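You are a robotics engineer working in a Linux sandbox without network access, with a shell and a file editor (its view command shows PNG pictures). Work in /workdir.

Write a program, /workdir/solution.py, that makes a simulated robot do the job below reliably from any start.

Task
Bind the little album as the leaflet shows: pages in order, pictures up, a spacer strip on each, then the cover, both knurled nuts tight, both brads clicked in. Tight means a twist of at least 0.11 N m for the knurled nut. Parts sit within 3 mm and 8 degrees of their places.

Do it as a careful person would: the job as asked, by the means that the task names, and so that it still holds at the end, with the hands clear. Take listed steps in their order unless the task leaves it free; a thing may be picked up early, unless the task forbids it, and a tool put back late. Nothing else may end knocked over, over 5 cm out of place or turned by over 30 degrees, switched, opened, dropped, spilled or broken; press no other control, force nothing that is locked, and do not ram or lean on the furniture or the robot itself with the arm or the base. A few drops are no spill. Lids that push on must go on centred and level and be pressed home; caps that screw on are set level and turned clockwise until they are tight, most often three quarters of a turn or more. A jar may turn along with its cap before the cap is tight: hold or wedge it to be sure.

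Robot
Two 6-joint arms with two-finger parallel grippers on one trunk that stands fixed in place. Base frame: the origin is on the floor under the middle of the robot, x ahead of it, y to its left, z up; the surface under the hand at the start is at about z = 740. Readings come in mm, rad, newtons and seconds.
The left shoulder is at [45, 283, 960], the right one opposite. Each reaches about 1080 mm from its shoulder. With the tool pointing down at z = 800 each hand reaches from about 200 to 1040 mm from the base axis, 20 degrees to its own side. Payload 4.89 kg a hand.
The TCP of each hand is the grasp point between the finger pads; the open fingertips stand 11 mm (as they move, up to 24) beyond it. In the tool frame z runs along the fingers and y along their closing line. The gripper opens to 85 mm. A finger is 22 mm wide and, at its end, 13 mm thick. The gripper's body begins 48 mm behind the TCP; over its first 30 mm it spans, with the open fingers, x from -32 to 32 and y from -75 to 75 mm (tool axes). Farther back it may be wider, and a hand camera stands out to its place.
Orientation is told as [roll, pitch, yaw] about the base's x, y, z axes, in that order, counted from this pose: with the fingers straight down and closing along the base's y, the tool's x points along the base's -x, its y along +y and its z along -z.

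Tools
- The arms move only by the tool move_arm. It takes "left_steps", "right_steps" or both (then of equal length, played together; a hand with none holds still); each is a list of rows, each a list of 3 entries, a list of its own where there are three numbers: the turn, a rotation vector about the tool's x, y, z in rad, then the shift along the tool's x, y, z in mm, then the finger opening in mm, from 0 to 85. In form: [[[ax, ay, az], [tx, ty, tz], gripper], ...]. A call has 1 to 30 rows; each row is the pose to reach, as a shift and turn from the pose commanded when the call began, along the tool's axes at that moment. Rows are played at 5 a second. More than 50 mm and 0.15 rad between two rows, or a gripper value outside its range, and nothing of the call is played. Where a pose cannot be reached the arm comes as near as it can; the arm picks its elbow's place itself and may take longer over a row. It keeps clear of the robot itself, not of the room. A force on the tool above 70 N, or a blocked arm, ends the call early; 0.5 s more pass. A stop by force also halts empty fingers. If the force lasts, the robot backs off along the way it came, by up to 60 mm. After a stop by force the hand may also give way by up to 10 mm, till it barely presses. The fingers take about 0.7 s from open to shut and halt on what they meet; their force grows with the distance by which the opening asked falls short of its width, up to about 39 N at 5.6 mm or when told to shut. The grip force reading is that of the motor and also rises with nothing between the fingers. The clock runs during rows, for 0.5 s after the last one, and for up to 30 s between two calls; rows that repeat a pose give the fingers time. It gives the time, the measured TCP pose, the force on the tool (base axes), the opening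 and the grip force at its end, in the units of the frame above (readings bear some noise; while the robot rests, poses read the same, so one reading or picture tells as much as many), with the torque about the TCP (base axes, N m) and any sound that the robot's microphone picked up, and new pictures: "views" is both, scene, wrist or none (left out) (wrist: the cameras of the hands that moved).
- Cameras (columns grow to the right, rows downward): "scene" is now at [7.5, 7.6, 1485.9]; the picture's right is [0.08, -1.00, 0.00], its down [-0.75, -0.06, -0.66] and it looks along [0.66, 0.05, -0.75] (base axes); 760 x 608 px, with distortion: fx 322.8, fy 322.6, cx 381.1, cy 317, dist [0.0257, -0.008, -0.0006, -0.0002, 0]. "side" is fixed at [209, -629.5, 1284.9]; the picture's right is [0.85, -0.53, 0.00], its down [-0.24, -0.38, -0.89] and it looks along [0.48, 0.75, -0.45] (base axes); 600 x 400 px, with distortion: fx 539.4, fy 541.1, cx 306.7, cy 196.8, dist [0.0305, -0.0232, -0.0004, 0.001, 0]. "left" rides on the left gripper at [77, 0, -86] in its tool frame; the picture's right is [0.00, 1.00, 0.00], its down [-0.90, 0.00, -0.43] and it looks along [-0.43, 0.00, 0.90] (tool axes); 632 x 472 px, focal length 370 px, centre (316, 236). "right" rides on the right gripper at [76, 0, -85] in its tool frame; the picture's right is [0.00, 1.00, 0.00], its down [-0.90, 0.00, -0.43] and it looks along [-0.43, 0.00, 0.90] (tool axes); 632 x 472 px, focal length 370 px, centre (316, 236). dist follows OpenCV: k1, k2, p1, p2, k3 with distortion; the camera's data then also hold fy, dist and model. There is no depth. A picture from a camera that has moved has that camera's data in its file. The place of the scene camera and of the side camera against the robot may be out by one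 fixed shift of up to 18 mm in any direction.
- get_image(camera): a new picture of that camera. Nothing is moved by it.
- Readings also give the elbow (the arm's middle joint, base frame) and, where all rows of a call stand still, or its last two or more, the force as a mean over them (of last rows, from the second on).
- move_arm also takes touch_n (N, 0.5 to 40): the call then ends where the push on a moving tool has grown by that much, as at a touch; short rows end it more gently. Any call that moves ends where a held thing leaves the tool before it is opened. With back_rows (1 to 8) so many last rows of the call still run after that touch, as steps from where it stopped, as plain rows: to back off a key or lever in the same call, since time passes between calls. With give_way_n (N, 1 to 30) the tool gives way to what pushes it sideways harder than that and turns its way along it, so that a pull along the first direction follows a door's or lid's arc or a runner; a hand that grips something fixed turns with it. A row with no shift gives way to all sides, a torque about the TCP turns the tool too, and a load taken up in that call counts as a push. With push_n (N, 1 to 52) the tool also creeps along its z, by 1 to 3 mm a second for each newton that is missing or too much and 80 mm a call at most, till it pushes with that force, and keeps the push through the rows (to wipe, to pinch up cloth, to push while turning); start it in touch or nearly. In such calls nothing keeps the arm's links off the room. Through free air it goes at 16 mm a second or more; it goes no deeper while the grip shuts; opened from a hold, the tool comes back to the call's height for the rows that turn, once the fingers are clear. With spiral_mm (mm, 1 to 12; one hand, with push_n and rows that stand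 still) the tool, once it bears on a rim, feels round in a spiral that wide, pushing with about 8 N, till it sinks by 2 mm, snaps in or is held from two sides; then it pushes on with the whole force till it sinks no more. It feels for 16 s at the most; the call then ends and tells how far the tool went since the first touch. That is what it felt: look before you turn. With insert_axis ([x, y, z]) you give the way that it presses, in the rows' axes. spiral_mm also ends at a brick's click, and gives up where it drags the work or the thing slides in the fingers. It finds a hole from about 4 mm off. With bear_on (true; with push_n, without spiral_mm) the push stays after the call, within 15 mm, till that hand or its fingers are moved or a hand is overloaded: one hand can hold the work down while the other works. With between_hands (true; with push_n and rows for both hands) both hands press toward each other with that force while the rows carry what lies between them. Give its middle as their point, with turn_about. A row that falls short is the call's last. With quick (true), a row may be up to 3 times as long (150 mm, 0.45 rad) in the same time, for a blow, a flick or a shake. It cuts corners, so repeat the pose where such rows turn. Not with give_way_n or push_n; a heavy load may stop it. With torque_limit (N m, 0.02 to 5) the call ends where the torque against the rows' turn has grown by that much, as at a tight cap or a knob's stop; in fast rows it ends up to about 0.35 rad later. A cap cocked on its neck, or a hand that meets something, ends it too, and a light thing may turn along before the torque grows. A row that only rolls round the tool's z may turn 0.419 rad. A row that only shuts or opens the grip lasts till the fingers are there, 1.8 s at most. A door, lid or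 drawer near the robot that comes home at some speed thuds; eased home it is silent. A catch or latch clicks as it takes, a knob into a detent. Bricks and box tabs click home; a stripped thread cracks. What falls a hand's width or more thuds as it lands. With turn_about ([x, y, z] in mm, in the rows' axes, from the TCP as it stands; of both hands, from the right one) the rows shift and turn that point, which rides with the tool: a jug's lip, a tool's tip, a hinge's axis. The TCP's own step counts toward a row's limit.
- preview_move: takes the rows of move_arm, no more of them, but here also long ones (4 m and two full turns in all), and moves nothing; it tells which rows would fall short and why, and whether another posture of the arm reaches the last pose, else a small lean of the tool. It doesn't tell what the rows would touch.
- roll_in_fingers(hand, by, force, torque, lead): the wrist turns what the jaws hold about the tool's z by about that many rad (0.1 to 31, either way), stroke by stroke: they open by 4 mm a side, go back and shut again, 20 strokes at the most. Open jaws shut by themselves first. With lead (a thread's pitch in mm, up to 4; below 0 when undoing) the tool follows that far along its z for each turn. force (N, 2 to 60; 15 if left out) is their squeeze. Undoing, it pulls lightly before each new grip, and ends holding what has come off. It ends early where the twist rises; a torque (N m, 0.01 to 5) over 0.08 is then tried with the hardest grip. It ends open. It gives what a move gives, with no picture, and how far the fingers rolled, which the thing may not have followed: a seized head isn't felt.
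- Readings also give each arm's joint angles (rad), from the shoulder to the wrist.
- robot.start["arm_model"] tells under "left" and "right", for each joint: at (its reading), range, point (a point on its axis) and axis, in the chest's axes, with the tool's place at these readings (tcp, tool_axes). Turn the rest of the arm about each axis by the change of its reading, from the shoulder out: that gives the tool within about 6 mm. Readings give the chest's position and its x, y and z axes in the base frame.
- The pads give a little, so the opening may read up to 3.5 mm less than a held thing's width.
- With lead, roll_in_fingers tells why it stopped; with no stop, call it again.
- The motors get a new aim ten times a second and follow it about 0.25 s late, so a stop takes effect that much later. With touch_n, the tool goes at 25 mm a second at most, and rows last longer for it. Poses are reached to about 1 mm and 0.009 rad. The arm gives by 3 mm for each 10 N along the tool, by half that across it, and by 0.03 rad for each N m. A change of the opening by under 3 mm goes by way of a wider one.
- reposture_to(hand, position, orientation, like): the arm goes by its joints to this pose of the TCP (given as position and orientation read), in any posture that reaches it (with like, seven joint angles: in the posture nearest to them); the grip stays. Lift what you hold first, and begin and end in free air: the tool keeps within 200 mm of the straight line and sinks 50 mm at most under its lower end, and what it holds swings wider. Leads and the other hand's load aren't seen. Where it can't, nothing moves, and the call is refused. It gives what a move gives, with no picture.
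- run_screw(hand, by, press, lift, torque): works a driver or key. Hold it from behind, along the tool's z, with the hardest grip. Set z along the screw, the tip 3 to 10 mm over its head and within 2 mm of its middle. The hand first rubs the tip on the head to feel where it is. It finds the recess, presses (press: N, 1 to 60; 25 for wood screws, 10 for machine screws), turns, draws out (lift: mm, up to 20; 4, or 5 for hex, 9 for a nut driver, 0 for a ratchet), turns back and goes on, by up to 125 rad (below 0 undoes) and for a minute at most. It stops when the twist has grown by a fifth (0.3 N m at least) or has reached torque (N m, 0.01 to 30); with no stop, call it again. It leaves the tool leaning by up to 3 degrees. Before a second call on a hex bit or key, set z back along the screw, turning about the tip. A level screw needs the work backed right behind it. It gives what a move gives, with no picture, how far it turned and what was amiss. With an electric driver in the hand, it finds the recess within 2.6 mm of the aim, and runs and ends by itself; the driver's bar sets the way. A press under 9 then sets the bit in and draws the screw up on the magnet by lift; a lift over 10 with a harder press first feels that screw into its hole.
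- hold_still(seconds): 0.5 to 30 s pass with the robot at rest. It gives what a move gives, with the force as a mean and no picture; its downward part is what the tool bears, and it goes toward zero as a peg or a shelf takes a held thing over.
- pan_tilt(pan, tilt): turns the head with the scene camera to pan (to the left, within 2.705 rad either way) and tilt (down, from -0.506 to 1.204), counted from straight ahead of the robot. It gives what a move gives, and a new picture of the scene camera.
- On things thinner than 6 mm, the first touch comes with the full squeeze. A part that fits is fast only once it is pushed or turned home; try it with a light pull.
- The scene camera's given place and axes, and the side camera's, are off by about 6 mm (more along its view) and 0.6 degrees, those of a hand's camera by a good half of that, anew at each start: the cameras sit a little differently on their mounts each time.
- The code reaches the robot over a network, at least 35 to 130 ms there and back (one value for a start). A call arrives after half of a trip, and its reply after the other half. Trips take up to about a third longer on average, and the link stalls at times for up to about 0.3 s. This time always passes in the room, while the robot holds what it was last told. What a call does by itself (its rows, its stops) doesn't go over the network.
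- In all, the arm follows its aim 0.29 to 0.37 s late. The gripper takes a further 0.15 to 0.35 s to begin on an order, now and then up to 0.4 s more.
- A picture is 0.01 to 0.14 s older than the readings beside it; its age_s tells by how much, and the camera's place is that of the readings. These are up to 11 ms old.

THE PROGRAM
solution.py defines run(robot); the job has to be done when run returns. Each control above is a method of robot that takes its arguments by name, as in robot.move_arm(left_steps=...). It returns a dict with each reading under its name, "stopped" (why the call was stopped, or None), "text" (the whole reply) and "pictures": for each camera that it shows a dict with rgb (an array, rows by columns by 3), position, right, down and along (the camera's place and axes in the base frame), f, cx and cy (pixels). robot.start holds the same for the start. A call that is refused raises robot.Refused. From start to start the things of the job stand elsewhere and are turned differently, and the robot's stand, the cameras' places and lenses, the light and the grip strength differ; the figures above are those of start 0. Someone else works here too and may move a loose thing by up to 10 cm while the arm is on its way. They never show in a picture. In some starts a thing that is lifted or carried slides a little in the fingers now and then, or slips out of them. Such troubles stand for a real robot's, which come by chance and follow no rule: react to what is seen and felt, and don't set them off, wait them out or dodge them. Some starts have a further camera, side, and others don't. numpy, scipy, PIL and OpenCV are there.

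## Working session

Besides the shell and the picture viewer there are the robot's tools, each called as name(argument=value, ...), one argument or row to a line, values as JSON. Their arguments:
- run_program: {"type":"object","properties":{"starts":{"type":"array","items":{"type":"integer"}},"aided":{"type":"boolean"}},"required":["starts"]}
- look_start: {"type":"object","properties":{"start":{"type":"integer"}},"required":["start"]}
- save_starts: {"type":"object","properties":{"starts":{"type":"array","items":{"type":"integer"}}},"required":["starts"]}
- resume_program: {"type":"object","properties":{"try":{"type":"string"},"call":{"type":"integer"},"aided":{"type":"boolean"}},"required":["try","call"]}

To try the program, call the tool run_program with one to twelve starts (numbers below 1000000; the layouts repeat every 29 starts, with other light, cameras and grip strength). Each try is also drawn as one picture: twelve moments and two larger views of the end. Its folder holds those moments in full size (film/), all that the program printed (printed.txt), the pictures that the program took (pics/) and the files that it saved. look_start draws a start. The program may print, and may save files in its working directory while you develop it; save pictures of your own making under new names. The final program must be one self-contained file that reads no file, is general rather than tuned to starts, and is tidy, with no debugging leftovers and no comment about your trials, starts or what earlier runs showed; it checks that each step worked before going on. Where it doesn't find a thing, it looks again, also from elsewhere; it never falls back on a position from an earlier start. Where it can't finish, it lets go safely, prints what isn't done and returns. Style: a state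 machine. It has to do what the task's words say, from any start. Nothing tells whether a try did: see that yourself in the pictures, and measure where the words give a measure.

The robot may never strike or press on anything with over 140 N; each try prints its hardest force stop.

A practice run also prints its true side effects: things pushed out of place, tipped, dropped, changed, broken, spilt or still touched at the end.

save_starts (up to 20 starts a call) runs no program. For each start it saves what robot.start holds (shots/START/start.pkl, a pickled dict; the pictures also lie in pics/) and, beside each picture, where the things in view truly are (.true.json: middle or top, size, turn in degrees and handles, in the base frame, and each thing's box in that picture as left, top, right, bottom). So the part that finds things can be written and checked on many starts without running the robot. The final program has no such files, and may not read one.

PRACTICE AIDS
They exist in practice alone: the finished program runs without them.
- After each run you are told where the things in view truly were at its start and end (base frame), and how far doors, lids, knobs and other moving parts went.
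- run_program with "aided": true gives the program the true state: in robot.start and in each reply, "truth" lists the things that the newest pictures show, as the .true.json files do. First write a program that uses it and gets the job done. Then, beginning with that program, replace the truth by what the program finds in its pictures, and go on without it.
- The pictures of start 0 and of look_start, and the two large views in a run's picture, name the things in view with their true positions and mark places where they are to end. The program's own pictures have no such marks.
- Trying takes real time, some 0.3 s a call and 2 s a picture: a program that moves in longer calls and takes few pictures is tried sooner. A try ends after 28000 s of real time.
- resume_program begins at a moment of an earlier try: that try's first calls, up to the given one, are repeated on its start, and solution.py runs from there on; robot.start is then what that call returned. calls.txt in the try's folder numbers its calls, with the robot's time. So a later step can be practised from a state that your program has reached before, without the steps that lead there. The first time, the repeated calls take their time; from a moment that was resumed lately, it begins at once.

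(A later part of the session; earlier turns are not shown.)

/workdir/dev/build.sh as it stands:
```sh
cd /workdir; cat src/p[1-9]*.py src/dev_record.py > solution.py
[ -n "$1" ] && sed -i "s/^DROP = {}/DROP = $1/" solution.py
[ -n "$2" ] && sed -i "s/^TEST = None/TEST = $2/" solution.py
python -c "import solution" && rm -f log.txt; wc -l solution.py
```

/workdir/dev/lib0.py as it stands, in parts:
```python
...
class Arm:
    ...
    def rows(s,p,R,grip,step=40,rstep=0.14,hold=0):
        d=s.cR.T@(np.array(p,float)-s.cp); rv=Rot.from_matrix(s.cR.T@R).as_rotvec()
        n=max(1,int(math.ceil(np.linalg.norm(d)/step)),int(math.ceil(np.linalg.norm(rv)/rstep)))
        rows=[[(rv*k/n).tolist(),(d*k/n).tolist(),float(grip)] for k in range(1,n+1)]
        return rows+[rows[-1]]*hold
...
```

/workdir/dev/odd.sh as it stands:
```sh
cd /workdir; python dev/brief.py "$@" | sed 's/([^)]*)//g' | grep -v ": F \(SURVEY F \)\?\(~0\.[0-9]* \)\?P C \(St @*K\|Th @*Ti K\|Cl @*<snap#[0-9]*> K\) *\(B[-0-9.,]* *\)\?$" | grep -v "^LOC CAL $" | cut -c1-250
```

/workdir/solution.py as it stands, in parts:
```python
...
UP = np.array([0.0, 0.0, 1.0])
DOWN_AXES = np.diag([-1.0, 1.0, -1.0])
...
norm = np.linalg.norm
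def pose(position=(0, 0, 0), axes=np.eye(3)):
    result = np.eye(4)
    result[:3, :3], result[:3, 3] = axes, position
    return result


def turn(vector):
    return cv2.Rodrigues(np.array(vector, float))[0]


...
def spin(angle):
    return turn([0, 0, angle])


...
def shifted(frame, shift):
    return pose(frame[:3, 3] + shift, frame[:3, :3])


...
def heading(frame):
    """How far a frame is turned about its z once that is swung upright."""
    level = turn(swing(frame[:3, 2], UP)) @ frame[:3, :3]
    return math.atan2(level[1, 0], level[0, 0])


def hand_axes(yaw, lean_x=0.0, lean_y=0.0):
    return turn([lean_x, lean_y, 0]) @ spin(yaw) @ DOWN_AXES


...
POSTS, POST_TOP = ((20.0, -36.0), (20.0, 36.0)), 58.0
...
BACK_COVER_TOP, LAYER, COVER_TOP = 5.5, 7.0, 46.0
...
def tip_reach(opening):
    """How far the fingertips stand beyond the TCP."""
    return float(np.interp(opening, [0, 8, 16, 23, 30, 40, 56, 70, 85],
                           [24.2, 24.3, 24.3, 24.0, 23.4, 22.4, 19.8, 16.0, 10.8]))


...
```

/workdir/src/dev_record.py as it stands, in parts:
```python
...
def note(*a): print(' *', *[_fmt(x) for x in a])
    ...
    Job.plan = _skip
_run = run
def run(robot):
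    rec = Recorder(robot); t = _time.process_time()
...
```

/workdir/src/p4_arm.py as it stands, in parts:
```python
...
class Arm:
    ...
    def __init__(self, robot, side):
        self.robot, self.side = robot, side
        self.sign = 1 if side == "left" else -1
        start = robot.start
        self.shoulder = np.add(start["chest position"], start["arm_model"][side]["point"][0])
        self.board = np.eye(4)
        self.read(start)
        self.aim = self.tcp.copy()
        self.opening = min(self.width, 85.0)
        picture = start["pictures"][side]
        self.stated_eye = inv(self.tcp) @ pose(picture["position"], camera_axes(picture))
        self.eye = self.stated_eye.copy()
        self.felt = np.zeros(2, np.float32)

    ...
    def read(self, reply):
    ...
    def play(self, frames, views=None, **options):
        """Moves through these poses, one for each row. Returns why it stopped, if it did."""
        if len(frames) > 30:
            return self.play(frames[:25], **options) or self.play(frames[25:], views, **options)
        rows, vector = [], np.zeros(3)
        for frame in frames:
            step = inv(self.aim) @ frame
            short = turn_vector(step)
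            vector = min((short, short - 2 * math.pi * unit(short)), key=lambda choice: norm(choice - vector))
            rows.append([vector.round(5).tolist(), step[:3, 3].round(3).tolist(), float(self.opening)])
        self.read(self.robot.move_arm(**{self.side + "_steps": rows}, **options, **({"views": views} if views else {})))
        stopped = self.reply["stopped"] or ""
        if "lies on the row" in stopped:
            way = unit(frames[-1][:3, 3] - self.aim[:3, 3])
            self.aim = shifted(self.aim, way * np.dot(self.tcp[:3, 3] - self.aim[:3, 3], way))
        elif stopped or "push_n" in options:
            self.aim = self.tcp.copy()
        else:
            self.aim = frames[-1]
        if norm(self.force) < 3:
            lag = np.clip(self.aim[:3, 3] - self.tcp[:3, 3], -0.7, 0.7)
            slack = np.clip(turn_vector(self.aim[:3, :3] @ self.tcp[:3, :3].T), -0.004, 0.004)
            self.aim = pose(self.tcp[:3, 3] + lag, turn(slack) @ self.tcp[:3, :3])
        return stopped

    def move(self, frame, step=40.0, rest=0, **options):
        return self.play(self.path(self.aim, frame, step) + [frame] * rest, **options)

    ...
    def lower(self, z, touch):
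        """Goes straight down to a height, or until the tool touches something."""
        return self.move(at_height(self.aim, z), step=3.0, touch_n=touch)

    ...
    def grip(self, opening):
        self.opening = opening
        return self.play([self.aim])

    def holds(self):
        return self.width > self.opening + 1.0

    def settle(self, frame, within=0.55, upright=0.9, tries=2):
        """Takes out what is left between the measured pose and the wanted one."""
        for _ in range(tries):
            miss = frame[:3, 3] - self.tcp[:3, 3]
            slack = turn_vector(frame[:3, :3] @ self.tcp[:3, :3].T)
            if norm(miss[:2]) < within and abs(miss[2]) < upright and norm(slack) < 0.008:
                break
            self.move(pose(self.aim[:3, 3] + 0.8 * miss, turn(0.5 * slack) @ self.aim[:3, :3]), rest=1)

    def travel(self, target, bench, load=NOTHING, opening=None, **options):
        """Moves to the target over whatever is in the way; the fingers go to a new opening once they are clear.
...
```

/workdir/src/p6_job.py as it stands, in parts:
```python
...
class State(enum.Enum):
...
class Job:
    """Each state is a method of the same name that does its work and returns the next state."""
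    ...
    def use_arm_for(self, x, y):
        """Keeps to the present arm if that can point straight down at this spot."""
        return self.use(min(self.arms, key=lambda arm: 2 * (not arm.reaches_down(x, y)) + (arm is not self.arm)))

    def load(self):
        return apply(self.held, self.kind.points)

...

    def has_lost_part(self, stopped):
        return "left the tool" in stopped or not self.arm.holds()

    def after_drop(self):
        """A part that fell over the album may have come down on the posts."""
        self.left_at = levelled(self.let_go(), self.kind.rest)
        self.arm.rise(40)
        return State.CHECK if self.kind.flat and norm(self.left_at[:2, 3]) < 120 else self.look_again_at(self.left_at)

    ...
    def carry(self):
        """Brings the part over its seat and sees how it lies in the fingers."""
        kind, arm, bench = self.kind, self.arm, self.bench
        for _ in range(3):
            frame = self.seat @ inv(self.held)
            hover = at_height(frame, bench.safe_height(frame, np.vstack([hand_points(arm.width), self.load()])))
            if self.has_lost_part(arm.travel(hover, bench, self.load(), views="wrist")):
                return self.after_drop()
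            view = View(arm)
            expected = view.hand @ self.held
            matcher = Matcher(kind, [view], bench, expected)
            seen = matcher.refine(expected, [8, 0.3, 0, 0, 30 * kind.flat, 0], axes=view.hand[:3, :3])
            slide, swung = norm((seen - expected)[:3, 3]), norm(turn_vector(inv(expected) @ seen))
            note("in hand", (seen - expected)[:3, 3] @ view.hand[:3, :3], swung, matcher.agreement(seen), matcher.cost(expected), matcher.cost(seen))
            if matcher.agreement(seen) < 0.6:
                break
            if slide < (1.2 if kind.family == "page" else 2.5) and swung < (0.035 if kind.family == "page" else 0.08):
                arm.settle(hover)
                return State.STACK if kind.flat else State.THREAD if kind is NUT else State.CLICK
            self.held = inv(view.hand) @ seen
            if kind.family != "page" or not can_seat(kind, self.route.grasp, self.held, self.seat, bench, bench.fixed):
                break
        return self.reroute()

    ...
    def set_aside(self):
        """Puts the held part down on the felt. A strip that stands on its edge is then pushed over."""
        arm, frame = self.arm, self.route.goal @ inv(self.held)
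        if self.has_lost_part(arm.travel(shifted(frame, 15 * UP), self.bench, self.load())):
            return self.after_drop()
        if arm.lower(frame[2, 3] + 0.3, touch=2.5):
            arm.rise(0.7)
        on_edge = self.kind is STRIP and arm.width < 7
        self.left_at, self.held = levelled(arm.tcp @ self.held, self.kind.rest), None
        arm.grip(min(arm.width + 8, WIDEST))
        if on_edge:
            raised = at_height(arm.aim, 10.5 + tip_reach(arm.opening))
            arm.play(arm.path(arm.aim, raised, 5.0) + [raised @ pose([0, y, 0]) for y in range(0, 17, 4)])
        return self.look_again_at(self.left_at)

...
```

```bash
cd /workdir && python - <<'E'
p='src/p4_arm.py'; s=open(p).read()
s=s.replace('''        self.opening = min(self.width, 85.0)
''','''        self.opening = min(self.width, 85.0)
        self.holds = False      # whether something has been between the fingers since they last shut
''')
s=s.replace('''        stopped = self.reply["stopped"] or ""
''','''        stopped = self.reply["stopped"] or ""
        self.holds &= self.width > self.opening + 1.0 and "left the tool" not in stopped
''')
s=s.replace('''        self.opening = opening
        return self.play([self.aim])

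    def holds(self):
        return self.width > self.opening + 1.0
''','''        self.opening, self.holds = opening, opening < self.opening
        self.play([self.aim])
''')
s=s.replace('''            if norm(miss[:2]) < within and abs(miss[2]) < upright and norm(slack) < 0.008:
                break
            self.move(pose(self.aim[:3, 3] + 0.8 * miss, turn(0.5 * slack) @ self.aim[:3, :3]), rest=1)
''','''            if norm(miss[:2]) < within and abs(miss[2]) < upright and norm(slack) < 0.008:
                break
            if self.move(pose(self.aim[:3, 3] + 0.8 * miss, turn(0.5 * slack) @ self.aim[:3, :3]), rest=1):
                break
''')
open(p,'w').write(s)
p='src/p6_job.py'; s=open(p).read()
s=s.replace("arm.holds()","arm.holds")
s=s.replace('''    def has_lost_part(self, stopped):
        return "left the tool" in stopped or not self.arm.holds

''','')
s=s.replace('''            if self.has_lost_part(arm.travel(hover, bench, self.load(), views="wrist")):
                return self.after_drop()
''','''            arm.travel(hover, bench, self.load(), views="wrist")
            if not arm.holds:
                return self.after_drop()
''')
s=s.replace('''                arm.settle(hover)
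                return State.STACK if''','''                arm.settle(hover)
                if not arm.holds:
                    return self.after_drop()
                return State.STACK if''')
s=s.replace('''        if self.has_lost_part(arm.travel(shifted(frame, 15 * UP), self.bench, self.load())):
            return self.after_drop()
''','''        arm.travel(shifted(frame, 15 * UP), self.bench, self.load())
        if not arm.holds:
            return self.after_drop()
''')
open(p,'w').write(s)
p='src/dev_record.py'; s=open(p).read()
s=s.replace("_run = run\n","""_finish = Job.finish
def _measure(self):
    for x, y in POSTS if MEASURE else ():
        post = pose([x, y, COVER_TOP + 4.5 + tip_reach(22)], hand_axes(0)); arm = self.use_arm_for(x, y)
        arm.travel(shifted(post, 20 * UP), self.bench, opening=31.0); arm.lower(post[2, 3], touch=3); arm.settle(post)
        def truth():
            return [t.get('yaw') for t in arm.reply.get('truth') or [] if t['name'] in ('knurled nut', 'front cover')]
        arm.play([arm.aim] * 8, views='wrist'); zero = arm.torque[2]; rows = [truth()]
        arm.grip(14.0)
        for k in range(14):
            arm.play([arm.aim @ pose(axes=spin(0.03))] * 6, views='wrist' if k % 3 == 1 else None)
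            rows.append((round(heading(arm.tcp @ pose(axes=DOWN_AXES)), 3), round(arm.torque[2] - zero, 2), truth() if k % 3 == 1 else ''))
            if abs(arm.torque[2] - zero) > 0.26: break
        note('measure', rows); arm.grip(31.0)
    return _finish(self)
MEASURE = False
Job.finish = _measure
_run = run
""")
open(p,'w').write(s)
E
grep -n "holds" src/p6_job.py | head -30; sh dev/build.sh "{'page':0.6,'strip':0.5,'nut':0.8,'brad':0.8}"; sed -i 's/^MEASURE = False/MEASURE = True/' solution.py
```

```text
277:        if not arm.holds or (self.route.to_seat and abs(arm.width - grasp.width) > (1.5 if kind.flat else 3)):
289:            if not arm.holds:
301:                if not arm.holds:
322:        if not arm.holds:
341:            if arm.tcp[2, 3] < z + slack or not arm.holds:
344:            if arm.tcp[2, 3] < z + slack or not arm.holds:
346:        return arm.tcp[2, 3] < z + slack and arm.holds
350:        if not self.arm.holds:
358:        if not self.feed(frame[2, 3] + lift, 2.0, 6) and self.arm.holds and self.arm.tcp[2, 3] - frame[2, 3] > min(under_shoulder, 13):
383:            if not arm.holds:
400:        """Presses the brad into its hole until it snaps, or at least holds against a light pull."""
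405:            if clicked or not arm.holds:
410:        if not clicked and arm.holds and arm.tcp[2, 3] < frame[2, 3] + 1.5:
1693 solution.py
```

run_program(
  starts=[31,35,36,39,42,43],
  aided=true,
)

```text
start 31: the program ran to its end; ended at 1603 s after 686 calls; force stops 0; side effects: none; picture: runs/021_start31/film.png
truly, at the start (base frame, mm): red page middle [801.0, 300.0, 761.0], turned -90.0 degrees; spacer strip middle [679.0, -15.0, 751.0], turned 6.0 degrees; yellow page middle [698.0, 157.0, 761.0], turned -90.0 degrees; spacer strip middle [918.0, -373.0, 749.0], turned 125.0 degrees; blue page middle [904.0, 157.0, 761.0], turned -90.0 degrees; spacer strip middle [774.0, -204.0, 758.0], turned 14.0 degrees; green page middle [698.0, 300.0, 761.0], turned -90.0 degrees; spacer strip middle [791.0, -397.0, 742.0], turned 19.0 degrees; purple page middle [801.0, 157.0, 761.0], turned -90.0 degrees; spacer strip middle [632.0, -91.0, 751.0], turned 65.0 degrees; front cover middle [904.0, 300.0, 761.0], turned -90.0 degrees; knurled nut middle [629.0, -374.0, 746.0], turned -166.0 degrees; knurled nut middle [934.0, -130.0, 755.0], turned -50.0 degrees; daisy brad middle [923.0, -236.0, 757.0], turned -46.0 degrees; daisy brad middle [882.0, -224.0, 757.0], turned -35.0 degrees; album project board middle [793.0, 5.0, 750.0], turned -90.0 degrees
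truly, at the end (base frame, mm): red page middle [831.0, 5.0, 758.0], turned -91.0 degrees; spacer strip middle [850.0, 5.0, 760.0], turned 90.0 degrees; yellow page middle [830.0, 5.0, 765.0], turned -91.0 degrees; spacer strip middle [851.0, 4.0, 788.0], turned 90.0 degrees; blue page middle [831.0, 4.0, 772.0], turned -91.0 degrees; spacer strip middle [850.0, 4.0, 767.0], turned 89.0 degrees; green page middle [830.0, 4.0, 779.0], turned -90.0 degrees; spacer strip middle [850.0, 5.0, 781.0], turned 88.0 degrees; purple page middle [831.0, 5.0, 786.0], turned -90.0 degrees; spacer strip middle [850.0, 5.0, 774.0], turned 89.0 degrees; front cover middle [831.0, 5.0, 792.0], turned -91.0 degrees; knurled nut middle [851.0, 40.0, 801.0], turned 48.0 degrees; knurled nut middle [850.0, -32.0, 801.0], turned -136.0 degrees; daisy brad middle [818.0, 46.0, 798.0], turned 30.0 degrees; daisy brad middle [817.0, -36.0, 798.0], turned -31.0 degrees; folded teal baby t-shirt middle [807.0, -656.0, 770.0], turned -89.0 degrees
The album is bound.

start 35: the program ran to its end; ended at 3392 s after 1450 calls; force stops 0; side effects: none; picture: runs/021_start35/film.png
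truly, at the start (base frame, mm): red page middle [651.0, 350.0, 761.0], turned -90.0 degrees; spacer strip middle [685.0, -187.0, 751.0], turned -1.0 degrees; yellow page middle [548.0, 207.0, 761.0], turned -90.0 degrees; spacer strip middle [648.0, -95.0, 751.0], turned 160.0 degrees; blue page middle [754.0, 207.0, 761.0], turned -90.0 degrees; spacer strip middle [507.0, -232.0, 751.0], turned 54.0 degrees; green page middle [548.0, 350.0, 761.0], turned -90.0 degrees; spacer strip middle [753.0, -267.0, 751.0], turned -85.0 degrees; purple page middle [651.0, 207.0, 761.0], turned -90.0 degrees; spacer strip middle [731.0, -164.0, 751.0], turned 167.0 degrees; front cover middle [754.0, 350.0, 761.0], turned -90.0 degrees; knurled nut middle [543.0, 55.0, 755.0], turned -165.0 degrees; knurled nut middle [615.0, -14.0, 755.0], turned 116.0 degrees; daisy brad middle [570.0, 105.0, 757.0], turned -70.0 degrees; daisy brad middle [460.0, -94.0, 748.0], turned -95.0 degrees; album project board middle [643.0, 55.0, 750.0], turned -90.0 degrees
truly, at the end (base frame, mm): red page middle [683.0, 56.0, 758.0], turned -91.0 degrees; spacer strip middle [703.0, 55.0, 774.0], turned 90.0 degrees; yellow page middle [682.0, 56.0, 765.0], turned -90.0 degrees; spacer strip middle [702.0, 56.0, 760.0], turned 89.0 degrees; blue page middle [683.0, 55.0, 772.0], turned -90.0 degrees; spacer strip middle [702.0, 55.0, 788.0], turned 90.0 degrees; green page middle [683.0, 55.0, 779.0], turned -90.0 degrees; spacer strip middle [702.0, 55.0, 781.0], turned -90.0 degrees; purple page middle [683.0, 55.0, 786.0], turned -90.0 degrees; spacer strip middle [702.0, 55.0, 767.0], turned 89.0 degrees; front cover middle [682.0, 55.0, 793.0], turned -91.0 degrees; knurled nut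 middle [703.0, 91.0, 802.0], turned 168.0 degrees; knurled nut middle [702.0, 20.0, 802.0], turned -116.0 degrees; daisy brad middle [569.0, 106.0, 757.0], turned -70.0 degrees; daisy brad middle [460.0, -94.0, 748.0], turned -95.0 degrees; folded teal baby t-shirt middle [657.0, -606.0, 770.0], turned -89.0 degrees
Stopped in PLAN: the knurled nut could not be put in its place
Not done: knurled nut, daisy brad, daisy brad

start 36: the program ran to its end; ended at 789 s after 309 calls; force stops 0; side effects: none; picture: runs/021_start36/film.png
truly, at the start (base frame, mm): red page middle [601.0, 300.0, 761.0], turned -90.0 degrees; spacer strip middle [624.0, -265.0, 751.0], turned -166.0 degrees; yellow page middle [498.0, 157.0, 761.0], turned -90.0 degrees; spacer strip middle [485.0, 5.0, 751.0], turned 6.0 degrees; blue page middle [704.0, 157.0, 761.0], turned -90.0 degrees; spacer strip middle [736.0, 2.0, 751.0], turned 94.0 degrees; green page middle [498.0, 300.0, 761.0], turned -90.0 degrees; spacer strip middle [440.0, -179.0, 751.0], turned 130.0 degrees; purple page middle [601.0, 157.0, 761.0], turned -90.0 degrees; spacer strip middle [695.0, -129.0, 751.0], turned -79.0 degrees; front cover middle [704.0, 300.0, 761.0], turned -90.0 degrees; knurled nut middle [689.0, 24.0, 755.0], turned -60.0 degrees; knurled nut middle [437.0, -119.0, 755.0], turned 19.0 degrees; daisy brad middle [490.0, 69.0, 757.0], turned -22.0 degrees; daisy brad middle [532.0, -391.0, 748.0], turned -140.0 degrees; back cover middle [633.0, 5.0, 778.0], turned -90.0 degrees
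truly, at the end (base frame, mm): red page middle [633.0, 5.0, 758.0], turned -90.0 degrees; spacer strip middle [653.0, 5.0, 787.0], turned -90.0 degrees; yellow page middle [632.0, 5.0, 765.0], turned -90.0 degrees; spacer strip middle [653.0, 5.0, 773.0], turned -90.0 degrees; blue page middle [633.0, 4.0, 772.0], turned -90.0 degrees; spacer strip middle [654.0, 4.0, 760.0], turned 90.0 degrees; green page middle [633.0, 4.0, 779.0], turned -90.0 degrees; spacer strip middle [653.0, 5.0, 780.0], turned 90.0 degrees; purple page middle [633.0, 4.0, 785.0], turned -90.0 degrees; spacer strip middle [653.0, 4.0, 767.0], turned -90.0 degrees; front cover middle [646.0, 66.0, 789.0], turned -90.0 degrees; knurled nut middle [689.0, 24.0, 755.0], turned -60.0 degrees; knurled nut middle [437.0, -119.0, 755.0], turned 19.0 degrees; daisy brad middle [490.0, 69.0, 757.0], turned -22.0 degrees; daisy brad middle [532.0, -391.0, 748.0], turned -140.0 degrees; folded teal baby t-shirt middle [608.0, -656.0, 770.0], turned -89.0 degrees
Stopped in SURVEY: no front cover was found
Not done: front cover, knurled nut, knurled nut, daisy brad, daisy brad

start 39: the program ran to its end; ended at 365 s after 134 calls; force stops 0; side effects: none; picture: runs/021_start39/film.png
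truly, at the start (base frame, mm): red page middle [701.0, 300.0, 761.0], turned -90.0 degrees; spacer strip middle [553.0, -330.0, 751.0], turned -109.0 degrees; yellow page middle [598.0, 157.0, 761.0], turned -90.0 degrees; spacer strip middle [844.0, -263.0, 751.0], turned 31.0 degrees; blue page middle [804.0, 157.0, 761.0], turned -90.0 degrees; spacer strip middle [727.0, -376.0, 749.0], turned 87.0 degrees; green page middle [598.0, 300.0, 761.0], turned -90.0 degrees; spacer strip middle [829.0, -352.0, 751.0], turned -42.0 degrees; purple page middle [701.0, 157.0, 761.0], turned -90.0 degrees; spacer strip middle [756.0, -302.0, 751.0], turned -90.0 degrees; front cover middle [804.0, 300.0, 761.0], turned -90.0 degrees; knurled nut middle [547.0, 11.0, 755.0], turned -26.0 degrees; knurled nut middle [650.0, -373.0, 746.0], turned 23.0 degrees; daisy brad middle [856.0, -71.0, 757.0], turned -10.0 degrees; daisy brad middle [533.0, -172.0, 757.0], turned 79.0 degrees; album project board middle [693.0, 5.0, 750.0], turned -90.0 degrees
truly, at the end (base frame, mm): red page middle [734.0, 4.0, 758.0], turned -90.0 degrees; spacer strip middle [553.0, -330.0, 751.0], turned -109.0 degrees; yellow page middle [598.0, 157.0, 761.0], turned -90.0 degrees; spacer strip middle [765.0, -22.0, 759.0], turned 90.0 degrees; blue page middle [804.0, 157.0, 761.0], turned -90.0 degrees; spacer strip middle [727.0, -376.0, 749.0], turned 87.0 degrees; green page middle [598.0, 300.0, 761.0], turned -90.0 degrees; spacer strip middle [829.0, -352.0, 751.0], turned -42.0 degrees; purple page middle [701.0, 157.0, 761.0], turned -90.0 degrees; spacer strip middle [756.0, -302.0, 751.0], turned -90.0 degrees; front cover middle [804.0, 300.0, 761.0], turned -90.0 degrees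; knurled nut middle [547.0, 11.0, 755.0], turned -26.0 degrees; knurled nut middle [650.0, -373.0, 746.0], turned 23.0 degrees; daisy brad middle [856.0, -71.0, 757.0], turned -10.0 degrees; daisy brad middle [533.0, -172.0, 757.0], turned 79.0 degrees; folded teal baby t-shirt middle [707.0, -656.0, 770.0], turned -89.0 degrees
Stopped in PLAN: the spacer strip could not be put in its place
Not done: spacer strip, yellow page, spacer strip, blue page, spacer strip, green page, spacer strip, purple page, spacer strip, front cover, knurled nut, knurled nut, daisy brad, daisy brad

start 42: the program ran to its end; ended at 1307 s after 550 calls; force stops 0; side effects: none; picture: runs/021_start42/film.png
truly, at the start (base frame, mm): red page middle [701.0, 400.0, 761.0], turned -90.0 degrees; spacer strip middle [556.0, -9.0, 751.0], turned -73.0 degrees; yellow page middle [598.0, 257.0, 761.0], turned -90.0 degrees; spacer strip middle [609.0, -233.0, 751.0], turned -109.0 degrees; blue page middle [804.0, 257.0, 761.0], turned -90.0 degrees; spacer strip middle [722.0, -76.0, 751.0], turned 178.0 degrees; green page middle [598.0, 400.0, 761.0], turned -90.0 degrees; spacer strip middle [826.0, -209.0, 751.0], turned -98.0 degrees; purple page middle [701.0, 257.0, 761.0], turned -90.0 degrees; spacer strip middle [727.0, -294.0, 747.0], turned -51.0 degrees; front cover middle [804.0, 400.0, 761.0], turned -90.0 degrees; knurled nut middle [665.0, 47.0, 755.0], turned 135.0 degrees; knurled nut middle [582.0, -316.0, 746.0], turned -178.0 degrees; daisy brad middle [850.0, 103.0, 757.0], turned -144.0 degrees; daisy brad middle [613.0, 62.0, 757.0], turned -124.0 degrees; album project board middle [693.0, 105.0, 750.0], turned -90.0 degrees
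truly, at the end (base frame, mm): red page middle [729.0, 103.0, 758.0], turned -91.0 degrees; spacer strip middle [749.0, 101.0, 767.0], turned -91.0 degrees; yellow page middle [729.0, 101.0, 765.0], turned -91.0 degrees; spacer strip middle [750.0, 102.0, 774.0], turned -91.0 degrees; blue page middle [729.0, 102.0, 772.0], turned -91.0 degrees; spacer strip middle [749.0, 102.0, 760.0], turned -92.0 degrees; green page middle [729.0, 102.0, 779.0], turned -91.0 degrees; spacer strip middle [750.0, 101.0, 788.0], turned -91.0 degrees; purple page middle [729.0, 102.0, 786.0], turned -91.0 degrees; spacer strip middle [750.0, 102.0, 781.0], turned 89.0 degrees; front cover middle [730.0, 102.0, 792.0], turned -91.0 degrees; knurled nut middle [750.0, 137.0, 801.0], turned 48.0 degrees; knurled nut middle [749.0, 65.0, 801.0], turned 99.0 degrees; daisy brad middle [717.0, 143.0, 798.0], turned 29.0 degrees; daisy brad middle [715.0, 61.0, 798.0], turned 147.0 degrees; folded teal baby t-shirt middle [707.0, -556.0, 770.0], turned -89.0 degrees
The album is bound.

start 43: the program ran to its end; ended at 1548 s after 630 calls; force stops 0; side effects: none; picture: runs/021_start43/film.png
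truly, at the start (base frame, mm): red page middle [651.0, 200.0, 761.0], turned -90.0 degrees; spacer strip middle [493.0, 46.0, 751.0], turned 96.0 degrees; yellow page middle [548.0, 57.0, 761.0], turned -90.0 degrees; spacer strip middle [487.0, -145.0, 751.0], turned 76.0 degrees; blue page middle [754.0, 57.0, 761.0], turned -90.0 degrees; spacer strip middle [606.0, -267.0, 756.0], turned -43.0 degrees; green page middle [548.0, 200.0, 761.0], turned -90.0 degrees; spacer strip middle [543.0, -33.0, 751.0], turned 1.0 degrees; purple page middle [651.0, 57.0, 761.0], turned -90.0 degrees; spacer strip middle [745.0, -151.0, 751.0], turned -101.0 degrees; front cover middle [754.0, 200.0, 761.0], turned -90.0 degrees; knurled nut middle [790.0, -28.0, 755.0], turned -49.0 degrees; knurled nut middle [563.0, -442.0, 755.0], turned 156.0 degrees; daisy brad middle [658.0, -377.0, 757.0], turned -5.0 degrees; daisy brad middle [534.0, -126.0, 757.0], turned -175.0 degrees; back cover middle [683.0, -95.0, 778.0], turned -90.0 degrees
truly, at the end (base frame, mm): red page middle [682.0, -97.0, 758.0], turned -89.0 degrees; spacer strip middle [702.0, -97.0, 788.0], turned 91.0 degrees; yellow page middle [681.0, -96.0, 765.0], turned -89.0 degrees; spacer strip middle [702.0, -96.0, 781.0], turned 91.0 degrees; blue page middle [682.0, -97.0, 772.0], turned -89.0 degrees; spacer strip middle [701.0, -97.0, 774.0], turned 91.0 degrees; green page middle [681.0, -97.0, 779.0], turned -89.0 degrees; spacer strip middle [701.0, -97.0, 767.0], turned -89.0 degrees; purple page middle [681.0, -97.0, 786.0], turned -89.0 degrees; spacer strip middle [701.0, -96.0, 760.0], turned -89.0 degrees; front cover middle [681.0, -98.0, 793.0], turned -89.0 degrees; knurled nut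 middle [701.0, -61.0, 801.0], turned 155.0 degrees; knurled nut middle [593.0, -98.0, 755.0], turned 102.0 degrees; daisy brad middle [656.0, -379.0, 757.0], turned -5.0 degrees; daisy brad middle [536.0, -130.0, 756.0], turned -175.0 degrees; folded teal baby t-shirt middle [657.0, -756.0, 770.0], turned -89.0 degrees
Stopped in PLAN: the knurled nut could not be put in its place
Not done: knurled nut, daisy brad, daisy brad
```

```bash
cd /workdir; sh dev/odd.sh 021_start31 021_start35 021_start36 021_start39 021_start42 021_start43 | cut -c1-330; grep -h measure runs/021*/log.txt | sed 's/np.float64//g; s/[()]//g; s/, '"''"'//g' | cut -c1-600
```

```text
== 021_start31
#63 yellow: F P C LOST#71 K  F ~0.11 P C St K  
#97 spacer: F ~0.36 P ASIDE F P C LOST#119 K  F ~0.16 P ASIDE F P C St @K  
#211 spacer: F ~0.31 P ASIDE F P C LOST#228 K  F F P C St @K  
#253 purple: F P C LOST#262 K  F ~0.02 P C St K  
#286 spacer: F F SURVEY F ~0.13 P ASIDE F P C LOST#315 K B-0.6,-0.4  F ~0.53 P ASIDE F P C St K B-0.6,-0.5  
#351 front: F P C LOST#359 F ~0.14 P C St K B-0.8,0.1  
#379 knurle: F SURVEY F P ASIDE F P C LOST#403 F P ASIDE F P C Th Ti K B-1.2,-0.3  
#473 knurle: F F SURVEY F ~1.15 F SURVEY F F SURVEY F P ASIDE F P C LOST#521 F P C Th Ti K  
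#582 daisy: F P C LOST#590 F ~0.54 P C Cl <snap#605> K  
#612 daisy: F P C LOST#621 F ~0.55 P C Cl @<snap#635> K B1.0,0.3  
#642 daisy: FIN The album is bound. cpu 189.333123892 
== 021_start35
#18 red: F SURVEY F P C LOST#34 F ~0.05 P C St K  
#55 spacer: F P C LOST#63 K  F ~0.19 P ASIDE F P C St K  
#96 yellow: F P C LOST#104 K  F P F P C St K  
#142 spacer: F P F P ASIDE F P C St @K B-1.1,0.2  
#197 spacer: F P C LOST#206 K  F ~0.32 P ASIDE F P C St K  
#240 green: F P C LOST#250 F F SURVEY F P C St K  
#298 purple: F P C LOST#306 K  F ~0.01 P C LOST#324 K  F ~0.01 P C St K  
#346 spacer: F P C LOST#352 K  F ~0.09 P ASIDE F P C St K  
#406 knurle: F SURVEY F P C LOST#421 F F P C Th Ti K  
#483 knurle: F SURVEY F P C LOST#500 F F SURVEY F SURVEY F P C LOST#525 F P C Th Ti F ~0.19 Ti F ~0.23 Ti F ~0.21 Ti F ~0.55 P F ~0.19 Ti F ~0.26 Ti F ~0.26 Ti F ~0.23 Ti F ~0.17 Ti F ~0.56 P F ~0.22 Ti F ~0.19 Stopped in PLAN: the knurled nut could 
== 021_start36
#62 yellow: F P C LOST#73 K  F ~0.35 P C St K  
#116 blue: F P C LOST#125 K  F ~0.19 P C St K  
#183 spacer: F P C LOST#190 F P C St K  
#250 front: F P C LOST#257 K  F F F SURVEY F F SURVEY F F SURVEY F F SURVEY F F SURVEY Stopped in SURVEY: no front cover was found GIVEUP cpu 101.433755822 
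== 021_start39
#18 red: F SURVEY F P C LOST#35 K  F F SURVEY F ~0.16 P C St K  
#72 spacer: F P C LOST#80 K  F ~0.41 P F ~0.40 P F ~0.41 P F ~0.41 P F ~0.40 P F ~0.40 P F ~0.41 P F ~0.40 P F ~0.41 P F ~0.39 P F ~0.41 P F ~0.41 P F ~0.39 P F ~0.41 Stopped in PLAN: the spacer strip could not be put in its place GIVEUP cpu 96.24466
== 021_start42
#98 blue: F P C LOST#106 K  F F SURVEY F ~0.57 P C St K  
#138 spacer: F P C LOST#148 F F P C St K  
#170 green: F P C LOST#178 K  F ~0.42 P C St @K B-1.0,-1.8  
#203 spacer: F ~0.28 P ASIDE F P C St K  
#250 spacer: F F P C LOST#261 K  F P C St K  
#305 knurle: F SURVEY F P C LOST#320 F ~0.67 P ASIDE F P C Th Ti K  
#462 daisy: F P C LOST#470 F ~1.58 P ASIDE F ~0.52 P C Cl <snap#501> K  
#508 daisy: FIN The album is bound. cpu 148.74294002599999 
== 021_start43
#18 red: F SURVEY F P C LOST#35 K  F F SURVEY F ~0.10 P C St @K B-2.0,-0.5  
#71 spacer: F P F P C LOST#86 K  F ~0.45 DRAG F P F DRAG F P C St @K  
#136 yellow: F P C LOST#147 K  F ~0.13 P C St @K  
#216 spacer: F ~0.11 P ASIDE F P C LOST#238 K  F ~0.27 P ASIDE F P C St K  
#278 green: F P C LOST#287 K  F ~0.43 P C St @K B0.1,-1.8  
#314 spacer: F P C LOST#322 K  F P C St @@K  
#352 purple: F P C LOST#362 K  F P C St K  
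#431 knurle: F SURVEY F P C LOST#447 F ~0.22 P ASIDE F P C Th @Ti K B0.8,-0.6  
#531 knurle: F P C LOST#540 F P F P F P F P F P F P F P F P F P F P F P F P F ~0.13 P ASIDE F Stopped in PLAN: the knurled nut could not be put in its place GIVEUP cpu 198.31635942100002 
   #462 t1093 r n15 g14 {'torque_limit': 0.07} [852.3, -31.2, 823.5] [-0.003, 0.002, 0.173] w 21.1 22.6 F [-0.7, 0.2, 0.4] Tz -0.1 ['stopped in row 9 right hand: the torque grew by the amount asked; the commanded pose is now the measured one']
   #466 t1104 r n25 g14 {'torque_limit': 0.17} [852.4, -31.3, 823.4] [-0.004, 0.003, 0.391] w 21.5 19.1 F [-0.7, 0.3, -0.1] Tz -0.07 ['stopped in row 16 right hand: the torque grew by the amount asked; the commanded pose is now the measured on']
   #571 t1367 l n15 g14 {'torque_limit': 0.07} [849.8, 39.9, 823.9] [-0.004, 0.0, -0.328] w 21.1 19.7 F [0.5, -0.2, 1.3] Tz -0.14 ['stopped in row 9 left hand: the torque grew by the amount asked; the commanded pose is now the measured one']
   #575 t1376 l n25 g14 {'torque_limit': 0.17} [850.2, 39.8, 824.0] [-0.003, -0.002, 0.028] w 21.7 19.5 F [0.6, 1.2, 0.4] Tz -0.07 ['stopped in row 12 left hand: the torque grew by the amount asked; the commanded pose is now the measured one']
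 * measure [[-90.0, 71.0, -134.0], -0.029, 0.03, -0.059, 0.06, [-90.0, 71.0, -135.0], -0.088, 0.01, -0.116, 0.0, -0.151, -0.01, [-90.0, 70.0, -135.0], -0.183, -0.03, -0.211, -0.04, -0.237, -0.04, [-90.0, 70.0, -135.0], -0.268, -0.05, -0.3, -0.03, -0.331, -0.12, [-89.0, 71.0, -134.0], -0.357, -0.02, -0.385, 0.0, -0.42, 0.03, [-90.0, 70.0, -136.0]]
 * measure [[-90.0, 70.0, -136.0], -0.026, 0.05, -0.059, 0.1, [-90.0, 67.0, -136.0], -0.087, 0.09, -0.116, 0.04, -0.149, 0.12, [-90.0, 62.0, -136.0], -0.177, 0.06, -0.21, 0.07, -0.236, 0.06, [-91.0, 56.0, -136.0], -0.269, 0.1, -0.297, 0.06, -0.328, 0.13, [-90.0, 51.0, -136.0], -0.356, 0.12, -0.388, 0.12, -0.416, 0.08, [-91.0, 48.0, -136.0]]
   #324 t779 r n5 g48 {'views': 'wrist'} [682.4, 71.4, 836.0] [0.0, 0.098, 1.576] w 48.0 0.1 F [0.6, 0.5, 0.1] Tz -0.05 ['stopped in row 5 right hand: the held thing left the tool; the commanded pose is now the measured one']
   #471 t1088 r n15 g14 {'torque_limit': 0.07} [701.8, 92.1, 823.8] [-0.002, 0.0, 1.456] w 21.1 26.5 F [0.1, 0.1, 0.3] Tz -0.07 ['stopped in row 6 right hand: the torque grew by the amount asked; the commanded pose is now the measured one']
   #476 t1099 r n25 g14 {'torque_limit': 0.17} [701.6, 91.2, 823.7] [-0.002, 0.0, 0.965] w 21.3 26.7 F [0.0, 0.3, 0.6] Tz -0.04 ['stopped in row 10 right hand: the torque grew by the amount asked; the commanded pose is now the measured on']
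   #500 t1152 r n4 g14 {'views': 'wrist'} [701.8, 19.8, 842.2] [-0.002, -0.003, 0.272] w 13.9 0.1 F [0.1, 1.0, 0.0] Tz 0.02 ['stopped in row 4 right hand: the held thing left the tool; the commanded pose is now the measured one']
   #379 t938 r n15 g14 {'torque_limit': 0.07} [749.7, 137.0, 823.1] [0.0, 0.0, 1.935] w 21.3 27.3 F [-1.4, 0.3, -0.3] Tz -0.13 ['stopped in row 5 right hand: the torque grew by the amount asked; the commanded pose is now the measured one']
   #383 t945 r n25 g14 {'torque_limit': 0.17} [750.0, 136.9, 823.0] [0.0, 0.0, 1.245] w 23.2 31.8 F [0.3, -0.1, 0.1] Tz -0.05 ['stopped in row 6 right hand: the torque grew by the amount asked; the commanded pose is now the measured one']
   #432 t1053 r n15 g14 {'torque_limit': 0.07} [749.1, 64.9, 823.0] [-0.004, 0.0, 1.323] w 21.6 29.2 F [0.6, 0.7, 0.3] Tz -0.11 ['stopped in row 7 right hand: the torque grew by the amount asked; the commanded pose is now the measured one']
   #436 t1060 r n25 g14 {'torque_limit': 0.17} [748.3, 64.8, 822.9] [-0.003, 0.0, 0.962] w 21.3 27.8 F [-0.2, 0.1, -0.5] Tz -0.11 ['stopped in row 9 right hand: the torque grew by the amount asked; the commanded pose is now the measured one']
 * measure [[-90.0, 73.0, 123.0], -0.023, 0.07, -0.058, 0.07, [-91.0, 72.0, 120.0], -0.086, 0.05, -0.121, 0.06, -0.145, 0.09, [-91.0, 72.0, 115.0], -0.18, 0.1, -0.205, 0.1, -0.236, 0.11, [-91.0, 72.0, 109.0], -0.264, 0.07, -0.297, 0.12, -0.327, 0.08, [-91.0, 72.0, 104.0], -0.36, 0.02, -0.39, 0.12, -0.414, 0.13, [-91.0, 72.0, 99.0]]
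 * measure [[-91.0, 72.0, 99.0], -0.032, 0.05, -0.06, 0.03, [-91.0, 69.0, 99.0], -0.089, 0.07, -0.117, 0.04, -0.154, 0.03, [-91.0, 64.0, 99.0], -0.179, 0.06, -0.212, 0.02, -0.24, 0.03, [-91.0, 59.0, 99.0], -0.269, 0.07, -0.304, 0.08, -0.328, 0.02, [-91.0, 54.0, 99.0], -0.357, 0.03, -0.39, 0.06, -0.418, 0.06, [-91.0, 48.0, 99.0]]
   #518 t1252 r n15 g14 {'torque_limit': 0.07} [701.3, -61.3, 822.7] [0.003, 0.002, 1.234] w 21.2 25.9 F [-0.5, -0.7, -0.2] Tz -0.1 ['stopped in row 6 right hand: the torque grew by the amount asked; the commanded pose is now the measured one']
   #524 t1264 r n25 g14 {'torque_limit': 0.17} [700.3, -61.4, 823.6] [0.003, 0.003, 0.707] w 21.1 27.1 F [-1.1, 0.4, 0.8] Tz -0.05 ['stopped in row 12 right hand: the torque grew by the amount asked; the commanded pose is now the measured on']
```

```bash
cd /workdir && sed -n '/^FINISH/,$p' runs/021_start31/log.txt | cut -c1-150 | head -24; sed -n '/^FINISH/,$p' runs/021_start42/log.txt | cut -c1-150 | sed -n 5,22p; sed -n '/#45[89] /,/#468 /p' runs/021_start31/log.txt | cut -c1-170; ls runs | head -30 | tr '\n' ' '
```

```text
FINISH daisy brad #685
   #685 t1600 l n1 g31  [850.2, 40.0, 838.2] [0.005, 0.0, -0.422] w 31.3 0.1 F [0.1, -0.9, 0.2] Tz 0.0 
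   #686 t1603 l n14 g31  [630.3, 443.6, 968.5] [0.003, 0.003, 0.002] w 31.3 0.1 F [0.2, -0.5, 1.1] Tz -0.03 
The album is bound.
cpu 189.333123892
cpu 148.74294002599999
   #458 t1084 r n1 g31  [851.8, -32.2, 822.4] [0.003, -0.002, -2.545] w 30.5 0.1 F [-0.5, -0.2, -0.5] Tz -0.02 
   #459 t1088 r n15 g31  [851.8, -31.9, 822.4] [-0.002, 0.0, -3.128] w 30.5 0.0 F [-0.5, -0.1, -0.6] Tz 0.01 
   #460 t1089 r n2 g31  [851.9, -31.5, 823.5] [-0.003, 0.0, -3.13] w 30.5 0.2 F [-0.5, -0.3, 0.4] Tz 0.01 
   #461 t1091 r n1 g14  [851.9, -31.6, 823.6] [-0.002, 0.0, -3.13] w 22.3 24.4 F [1.0, 0.3, -0.3] Tz 0.0 
   #462 t1093 r n15 g14 {'torque_limit': 0.07} [852.3, -31.2, 823.5] [-0.003, 0.002, 0.173] w 21.1 22.6 F [-0.7, 0.2, 0.4] Tz -0.1 ['stopped in row 9 (right hand): the to
 * stroke 0.000 -0.100 -0.132
   #463 t1095 r n1 g31  [852.3, -31.2, 823.5] [-0.003, 0.002, 0.182] w 30.8 0.0 F [0.2, -0.8, -0.5] Tz -0.01 
   #464 t1096 r n3 g31  [852.2, -31.3, 823.4] [-0.001, 0.001, 1.311] w 30.8 0.0 F [-0.1, 0.5, -0.1] Tz 0.05 
   #465 t1098 r n1 g14  [852.0, -31.2, 823.5] [0.0, 0.001, 1.311] w 23.1 23.2 F [-1.0, 0.4, 0.3] Tz -0.01 
   #466 t1104 r n25 g14 {'torque_limit': 0.17} [852.4, -31.3, 823.4] [-0.004, 0.003, 0.391] w 21.5 19.1 F [-0.7, 0.3, -0.1] Tz -0.07 ['stopped in row 16 (right hand): the
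 * stroke -0.010 -0.070 0.085
   #467 t1106 r n1 g31  [852.3, -31.3, 823.4] [-0.004, 0.003, 0.393] w 30.8 0.0 F [-0.6, -0.5, 0.3] Tz 0.02 
CHECK knurled nut #468
   #468 t1107 r n2 g31  [852.0, -31.6, 838.7] [-0.004, 0.003, 0.393] w 30.8 0.1 F [0.6, -0.6, 0.4] Tz 0.0 
003_start0 004_start0 005_start0 005_start4 006_start0 006_start4 007_start0 008_start0 009_start23 010_start23 011_start23 012_start23 013_start1 013_start15 013_start18 013_start4 014_start37 014_start38 014_start45 014_start48 014_start50 014_start53 014_start55 014_start56 015_start9 016_start58 016_start65 016_start66 016_start81 017_start58 
```

```bash
cd /workdir && sed -n '/^NEXT_STEP .*#642/,$p' runs/021_start31/log.txt | cut -c1-150 | head -24; sed -n '/^NEXT_STEP .*#508/,$p' runs/021_start42/log.txt | cut -c1-150 | sed -n 6,22p; grep -l "roll_in" runs/*/calls.txt; grep -h "roll_in" runs/*/calls.txt | head; grep -rh -i "rolled\|twist" runs/0[01]*/printed.txt | head -20 | cut -c1-300
```

```text
NEXT_STEP daisy brad #642
   #642 t1518 r n13 g31  [850.9, -31.6, 843.7] [0.0, -0.003, 0.007] w 31.0 0.0 F [0.7, -0.3, 0.6] Tz 0.01 
   #643 t1520 r n7 g31 {'touch_n': 3} [850.5, -32.8, 824.0] [0.0, -0.003, 0.007] w 31.0 0.0 F [0.2, 1.0, 0.3] Tz -0.03 
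   #644 t1522 r n2 g31  [850.5, -31.6, 823.9] [0.0, -0.003, 0.007] w 31.0 0.1 F [0.2, 0.2, -0.5] Tz 0.0 
   #645 t1524 r n8 g31 {'views': 'wrist'} [850.6, -31.6, 823.9] [0.0, -0.003, 0.007] w 31.0 0.0 F [0.3, -0.1, 0.3] Tz 0.02 
   #646 t1525 r n1 g14  [850.8, -31.7, 824.3] [0.0, 0.005, 0.007] w 23.3 22.3 F [1.0, 0.4, 1.6] Tz -0.02 
   #647 t1527 r n6 g14  [850.8, -31.7, 824.2] [0.0, 0.005, -0.019] w 23.3 23.3 F [-0.3, -0.2, 2.3] Tz 0.05 
   #648 t1529 r n6 g14 {'views': 'wrist'} [850.8, -31.5, 824.1] [-0.002, 0.005, -0.049] w 23.3 23.3 F [0.2, -2.9, 2.0] Tz 0.08 
   #649 t1531 r n6 g14  [850.8, -31.4, 824.1] [-0.002, 0.004, -0.078] w 22.8 22.4 F [-0.2, -0.9, 1.5] Tz 0.03 
   #650 t1533 r n6 g14  [850.8, -31.5, 824.0] [-0.002, 0.004, -0.106] w 22.8 22.5 F [0.3, -0.3, 2.8] Tz 0.02 
   #651 t1535 r n6 g14 {'views': 'wrist'} [850.7, -31.5, 823.9] [-0.002, 0.003, -0.141] w 22.8 22.4 F [0.3, 0.5, 2.3] Tz 0.01 
   #652 t1537 r n6 g14  [850.5, -31.5, 823.9] [-0.002, 0.003, -0.173] w 22.8 26.9 F [0.3, 0.7, 0.6] Tz -0.01 
   #653 t1539 r n6 g14  [850.5, -31.5, 823.9] [-0.002, 0.003, -0.201] w 22.8 26.6 F [0.1, 0.3, -0.5] Tz -0.02 
   #654 t1541 r n6 g14 {'views': 'wrist'} [850.5, -31.6, 823.9] [-0.001, 0.003, -0.227] w 22.1 26.8 F [-0.2, 0.2, 0.0] Tz -0.02 
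   #655 t1543 r n6 g14  [850.6, -31.6, 823.9] [-0.002, 0.003, -0.258] w 22.1 25.9 F [-0.5, 0.2, -0.3] Tz -0.03 
   #656 t1545 r n6 g14  [850.6, -31.6, 823.9] [-0.002, 0.004, -0.29] w 21.9 25.6 F [-0.8, 0.1, 0.6] Tz -0.01 
   #657 t1547 r n6 g14 {'views': 'wrist'} [850.6, -31.5, 823.9] [-0.002, 0.003, -0.321] w 21.4 24.9 F [0.1, 0.1, 0.4] Tz -0.1 
   #658 t1548 r n6 g14  [850.6, -31.5, 823.9] [-0.002, 0.004, -0.347] w 21.4 24.4 F [-0.3, -0.5, 0.3] Tz 0.0 
   #659 t1550 r n6 g14  [850.6, -31.6, 823.9] [-0.002, 0.004, -0.375] w 21.5 24.2 F [-0.7, 0.2, -1.4] Tz 0.02 
   #660 t1552 r n6 g14 {'views': 'wrist'} [850.6, -31.7, 823.9] [-0.002, 0.003, -0.41] w 21.5 24.1 F [0.2, -1.1, -0.4] Tz 0.05 
 * measure [[-90.0, 71.0, -134.0], (-0.029, np.float64(0.03), ''), (-0.059, np.float64(0.06), [-90.0, 71.0, -135.0]), (-0.088, np.float64(0.01), ''), 
   #661 t1554 r n1 g31  [850.6, -31.8, 823.9] [-0.002, 0.003, -0.41] w 31.2 0.2 F [0.9, -0.4, 0.3] Tz -0.01 
   #662 t1555 r n2 g31  [850.8, -32.1, 838.8] [-0.002, 0.003, -0.41] w 31.2 0.1 F [-0.3, 0.0, 0.1] Tz 0.0 
   #663 t1558 r n14 g31  [634.5, -437.0, 970.5] [0.003, 0.0, 0.009] w 31.2 0.1 F [1.1, 0.3, 0.0] Tz 0.01 
   #512 t1237 r n6 g14  [748.8, 65.0, 823.6] [0.002, 0.002, -0.033] w 22.5 33.5 F [-0.2, 0.1, 0.5] Tz 0.06 
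   #513 t1239 r n6 g14 {'views': 'wrist'} [748.6, 65.0, 823.6] [0.002, 0.002, -0.068] w 22.5 33.7 F [-1.4, 0.2, 0.3] Tz 0.06 
   #514 t1241 r n6 g14  [748.6, 65.0, 823.6] [0.001, 0.002, -0.096] w 22.5 33.1 F [-0.4, -0.3, -0.9] Tz 0.04 
   #515 t1243 r n6 g14  [748.6, 65.0, 823.6] [0.002, 0.002, -0.131] w 22.5 33.0 F [-0.1, -1.0, 1.0] Tz 0.05 
   #516 t1245 r n6 g14 {'views': 'wrist'} [748.6, 65.0, 823.6] [0.002, 0.002, -0.155] w 22.5 33.7 F [-0.3, 0.3, 0.1] Tz 0.08 
   #517 t1247 r n6 g14  [748.8, 65.0, 823.6] [0.0, 0.002, -0.19] w 22.5 33.0 F [-1.3, 0.1, -0.7] Tz 0.09 
   #518 t1249 r n6 g14  [748.6, 65.0, 823.6] [0.0, 0.002, -0.215] w 22.5 34.1 F [-0.7, -0.1, -0.2] Tz 0.09 
   #519 t1251 r n6 g14 {'views': 'wrist'} [749.2, 65.0, 823.6] [0.0, 0.005, -0.246] w 22.5 33.5 F [-2.0, 0.7, 0.2] Tz 0.1 
   #520 t1253 r n6 g14  [748.7, 65.0, 823.6] [0.0, 0.0, -0.274] w 22.5 33.6 F [-1.0, 0.8, -1.2] Tz 0.06 
   #521 t1254 r n6 g14  [749.0, 65.0, 823.6] [0.0, 0.002, -0.307] w 22.5 33.6 F [-0.9, 0.2, 0.1] Tz 0.11 
   #522 t1256 r n6 g14 {'views': 'wrist'} [748.7, 65.0, 823.6] [0.0, 0.0, -0.337] w 22.5 33.2 F [0.2, 1.1, -0.2] Tz 0.07 
   #523 t1258 r n6 g14  [748.6, 65.0, 823.6] [0.0, -0.002, -0.37] w 22.5 33.9 F [-0.8, 0.0, 0.1] Tz 0.01 
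   #524 t1260 r n6 g14  [748.5, 65.1, 823.6] [0.0, -0.002, -0.4] w 22.5 34.0 F [-0.6, -0.7, 0.3] Tz 0.11 
   #525 t1262 r n6 g14 {'views': 'wrist'} [748.5, 65.1, 823.6] [0.0, -0.002, -0.424] w 22.5 33.3 F [0.7, 0.3, 0.3] Tz 0.12 
 * measure [[-90.0, 73.0, 123.0], (-0.023, np.float64(0.07), ''), (-0.058, np.float64(0.07), [-91.0, 72.0, 120.0]), (-0.086, np.float64(0.05), ''), (-
   #526 t1264 r n1 g31  [748.5, 65.1, 823.6] [0.0, -0.002, -0.43] w 31.7 0.1 F [-1.2, 0.5, 0.1] Tz -0.01 
   #527 t1264 r n1 g31  [749.3, 64.8, 838.1] [0.0, -0.002, -0.43] w 31.7 0.0 F [0.7, 0.0, 0.4] Tz -0.02 
runs/010_start23/calls.txt
runs/011_start23/calls.txt
226 521.9 s roll_in_fingers
100 218.7 s roll_in_fingers
102 248.7 s roll_in_fingers
104 279.1 s roll_in_fingers
106 312.6 s roll_in_fingers
125 382.2 s roll_in_fingers
127 412.5 s roll_in_fingers
129 443.8 s roll_in_fingers
131 473.5 s roll_in_fingers
133 530.7 s roll_in_fingers
```

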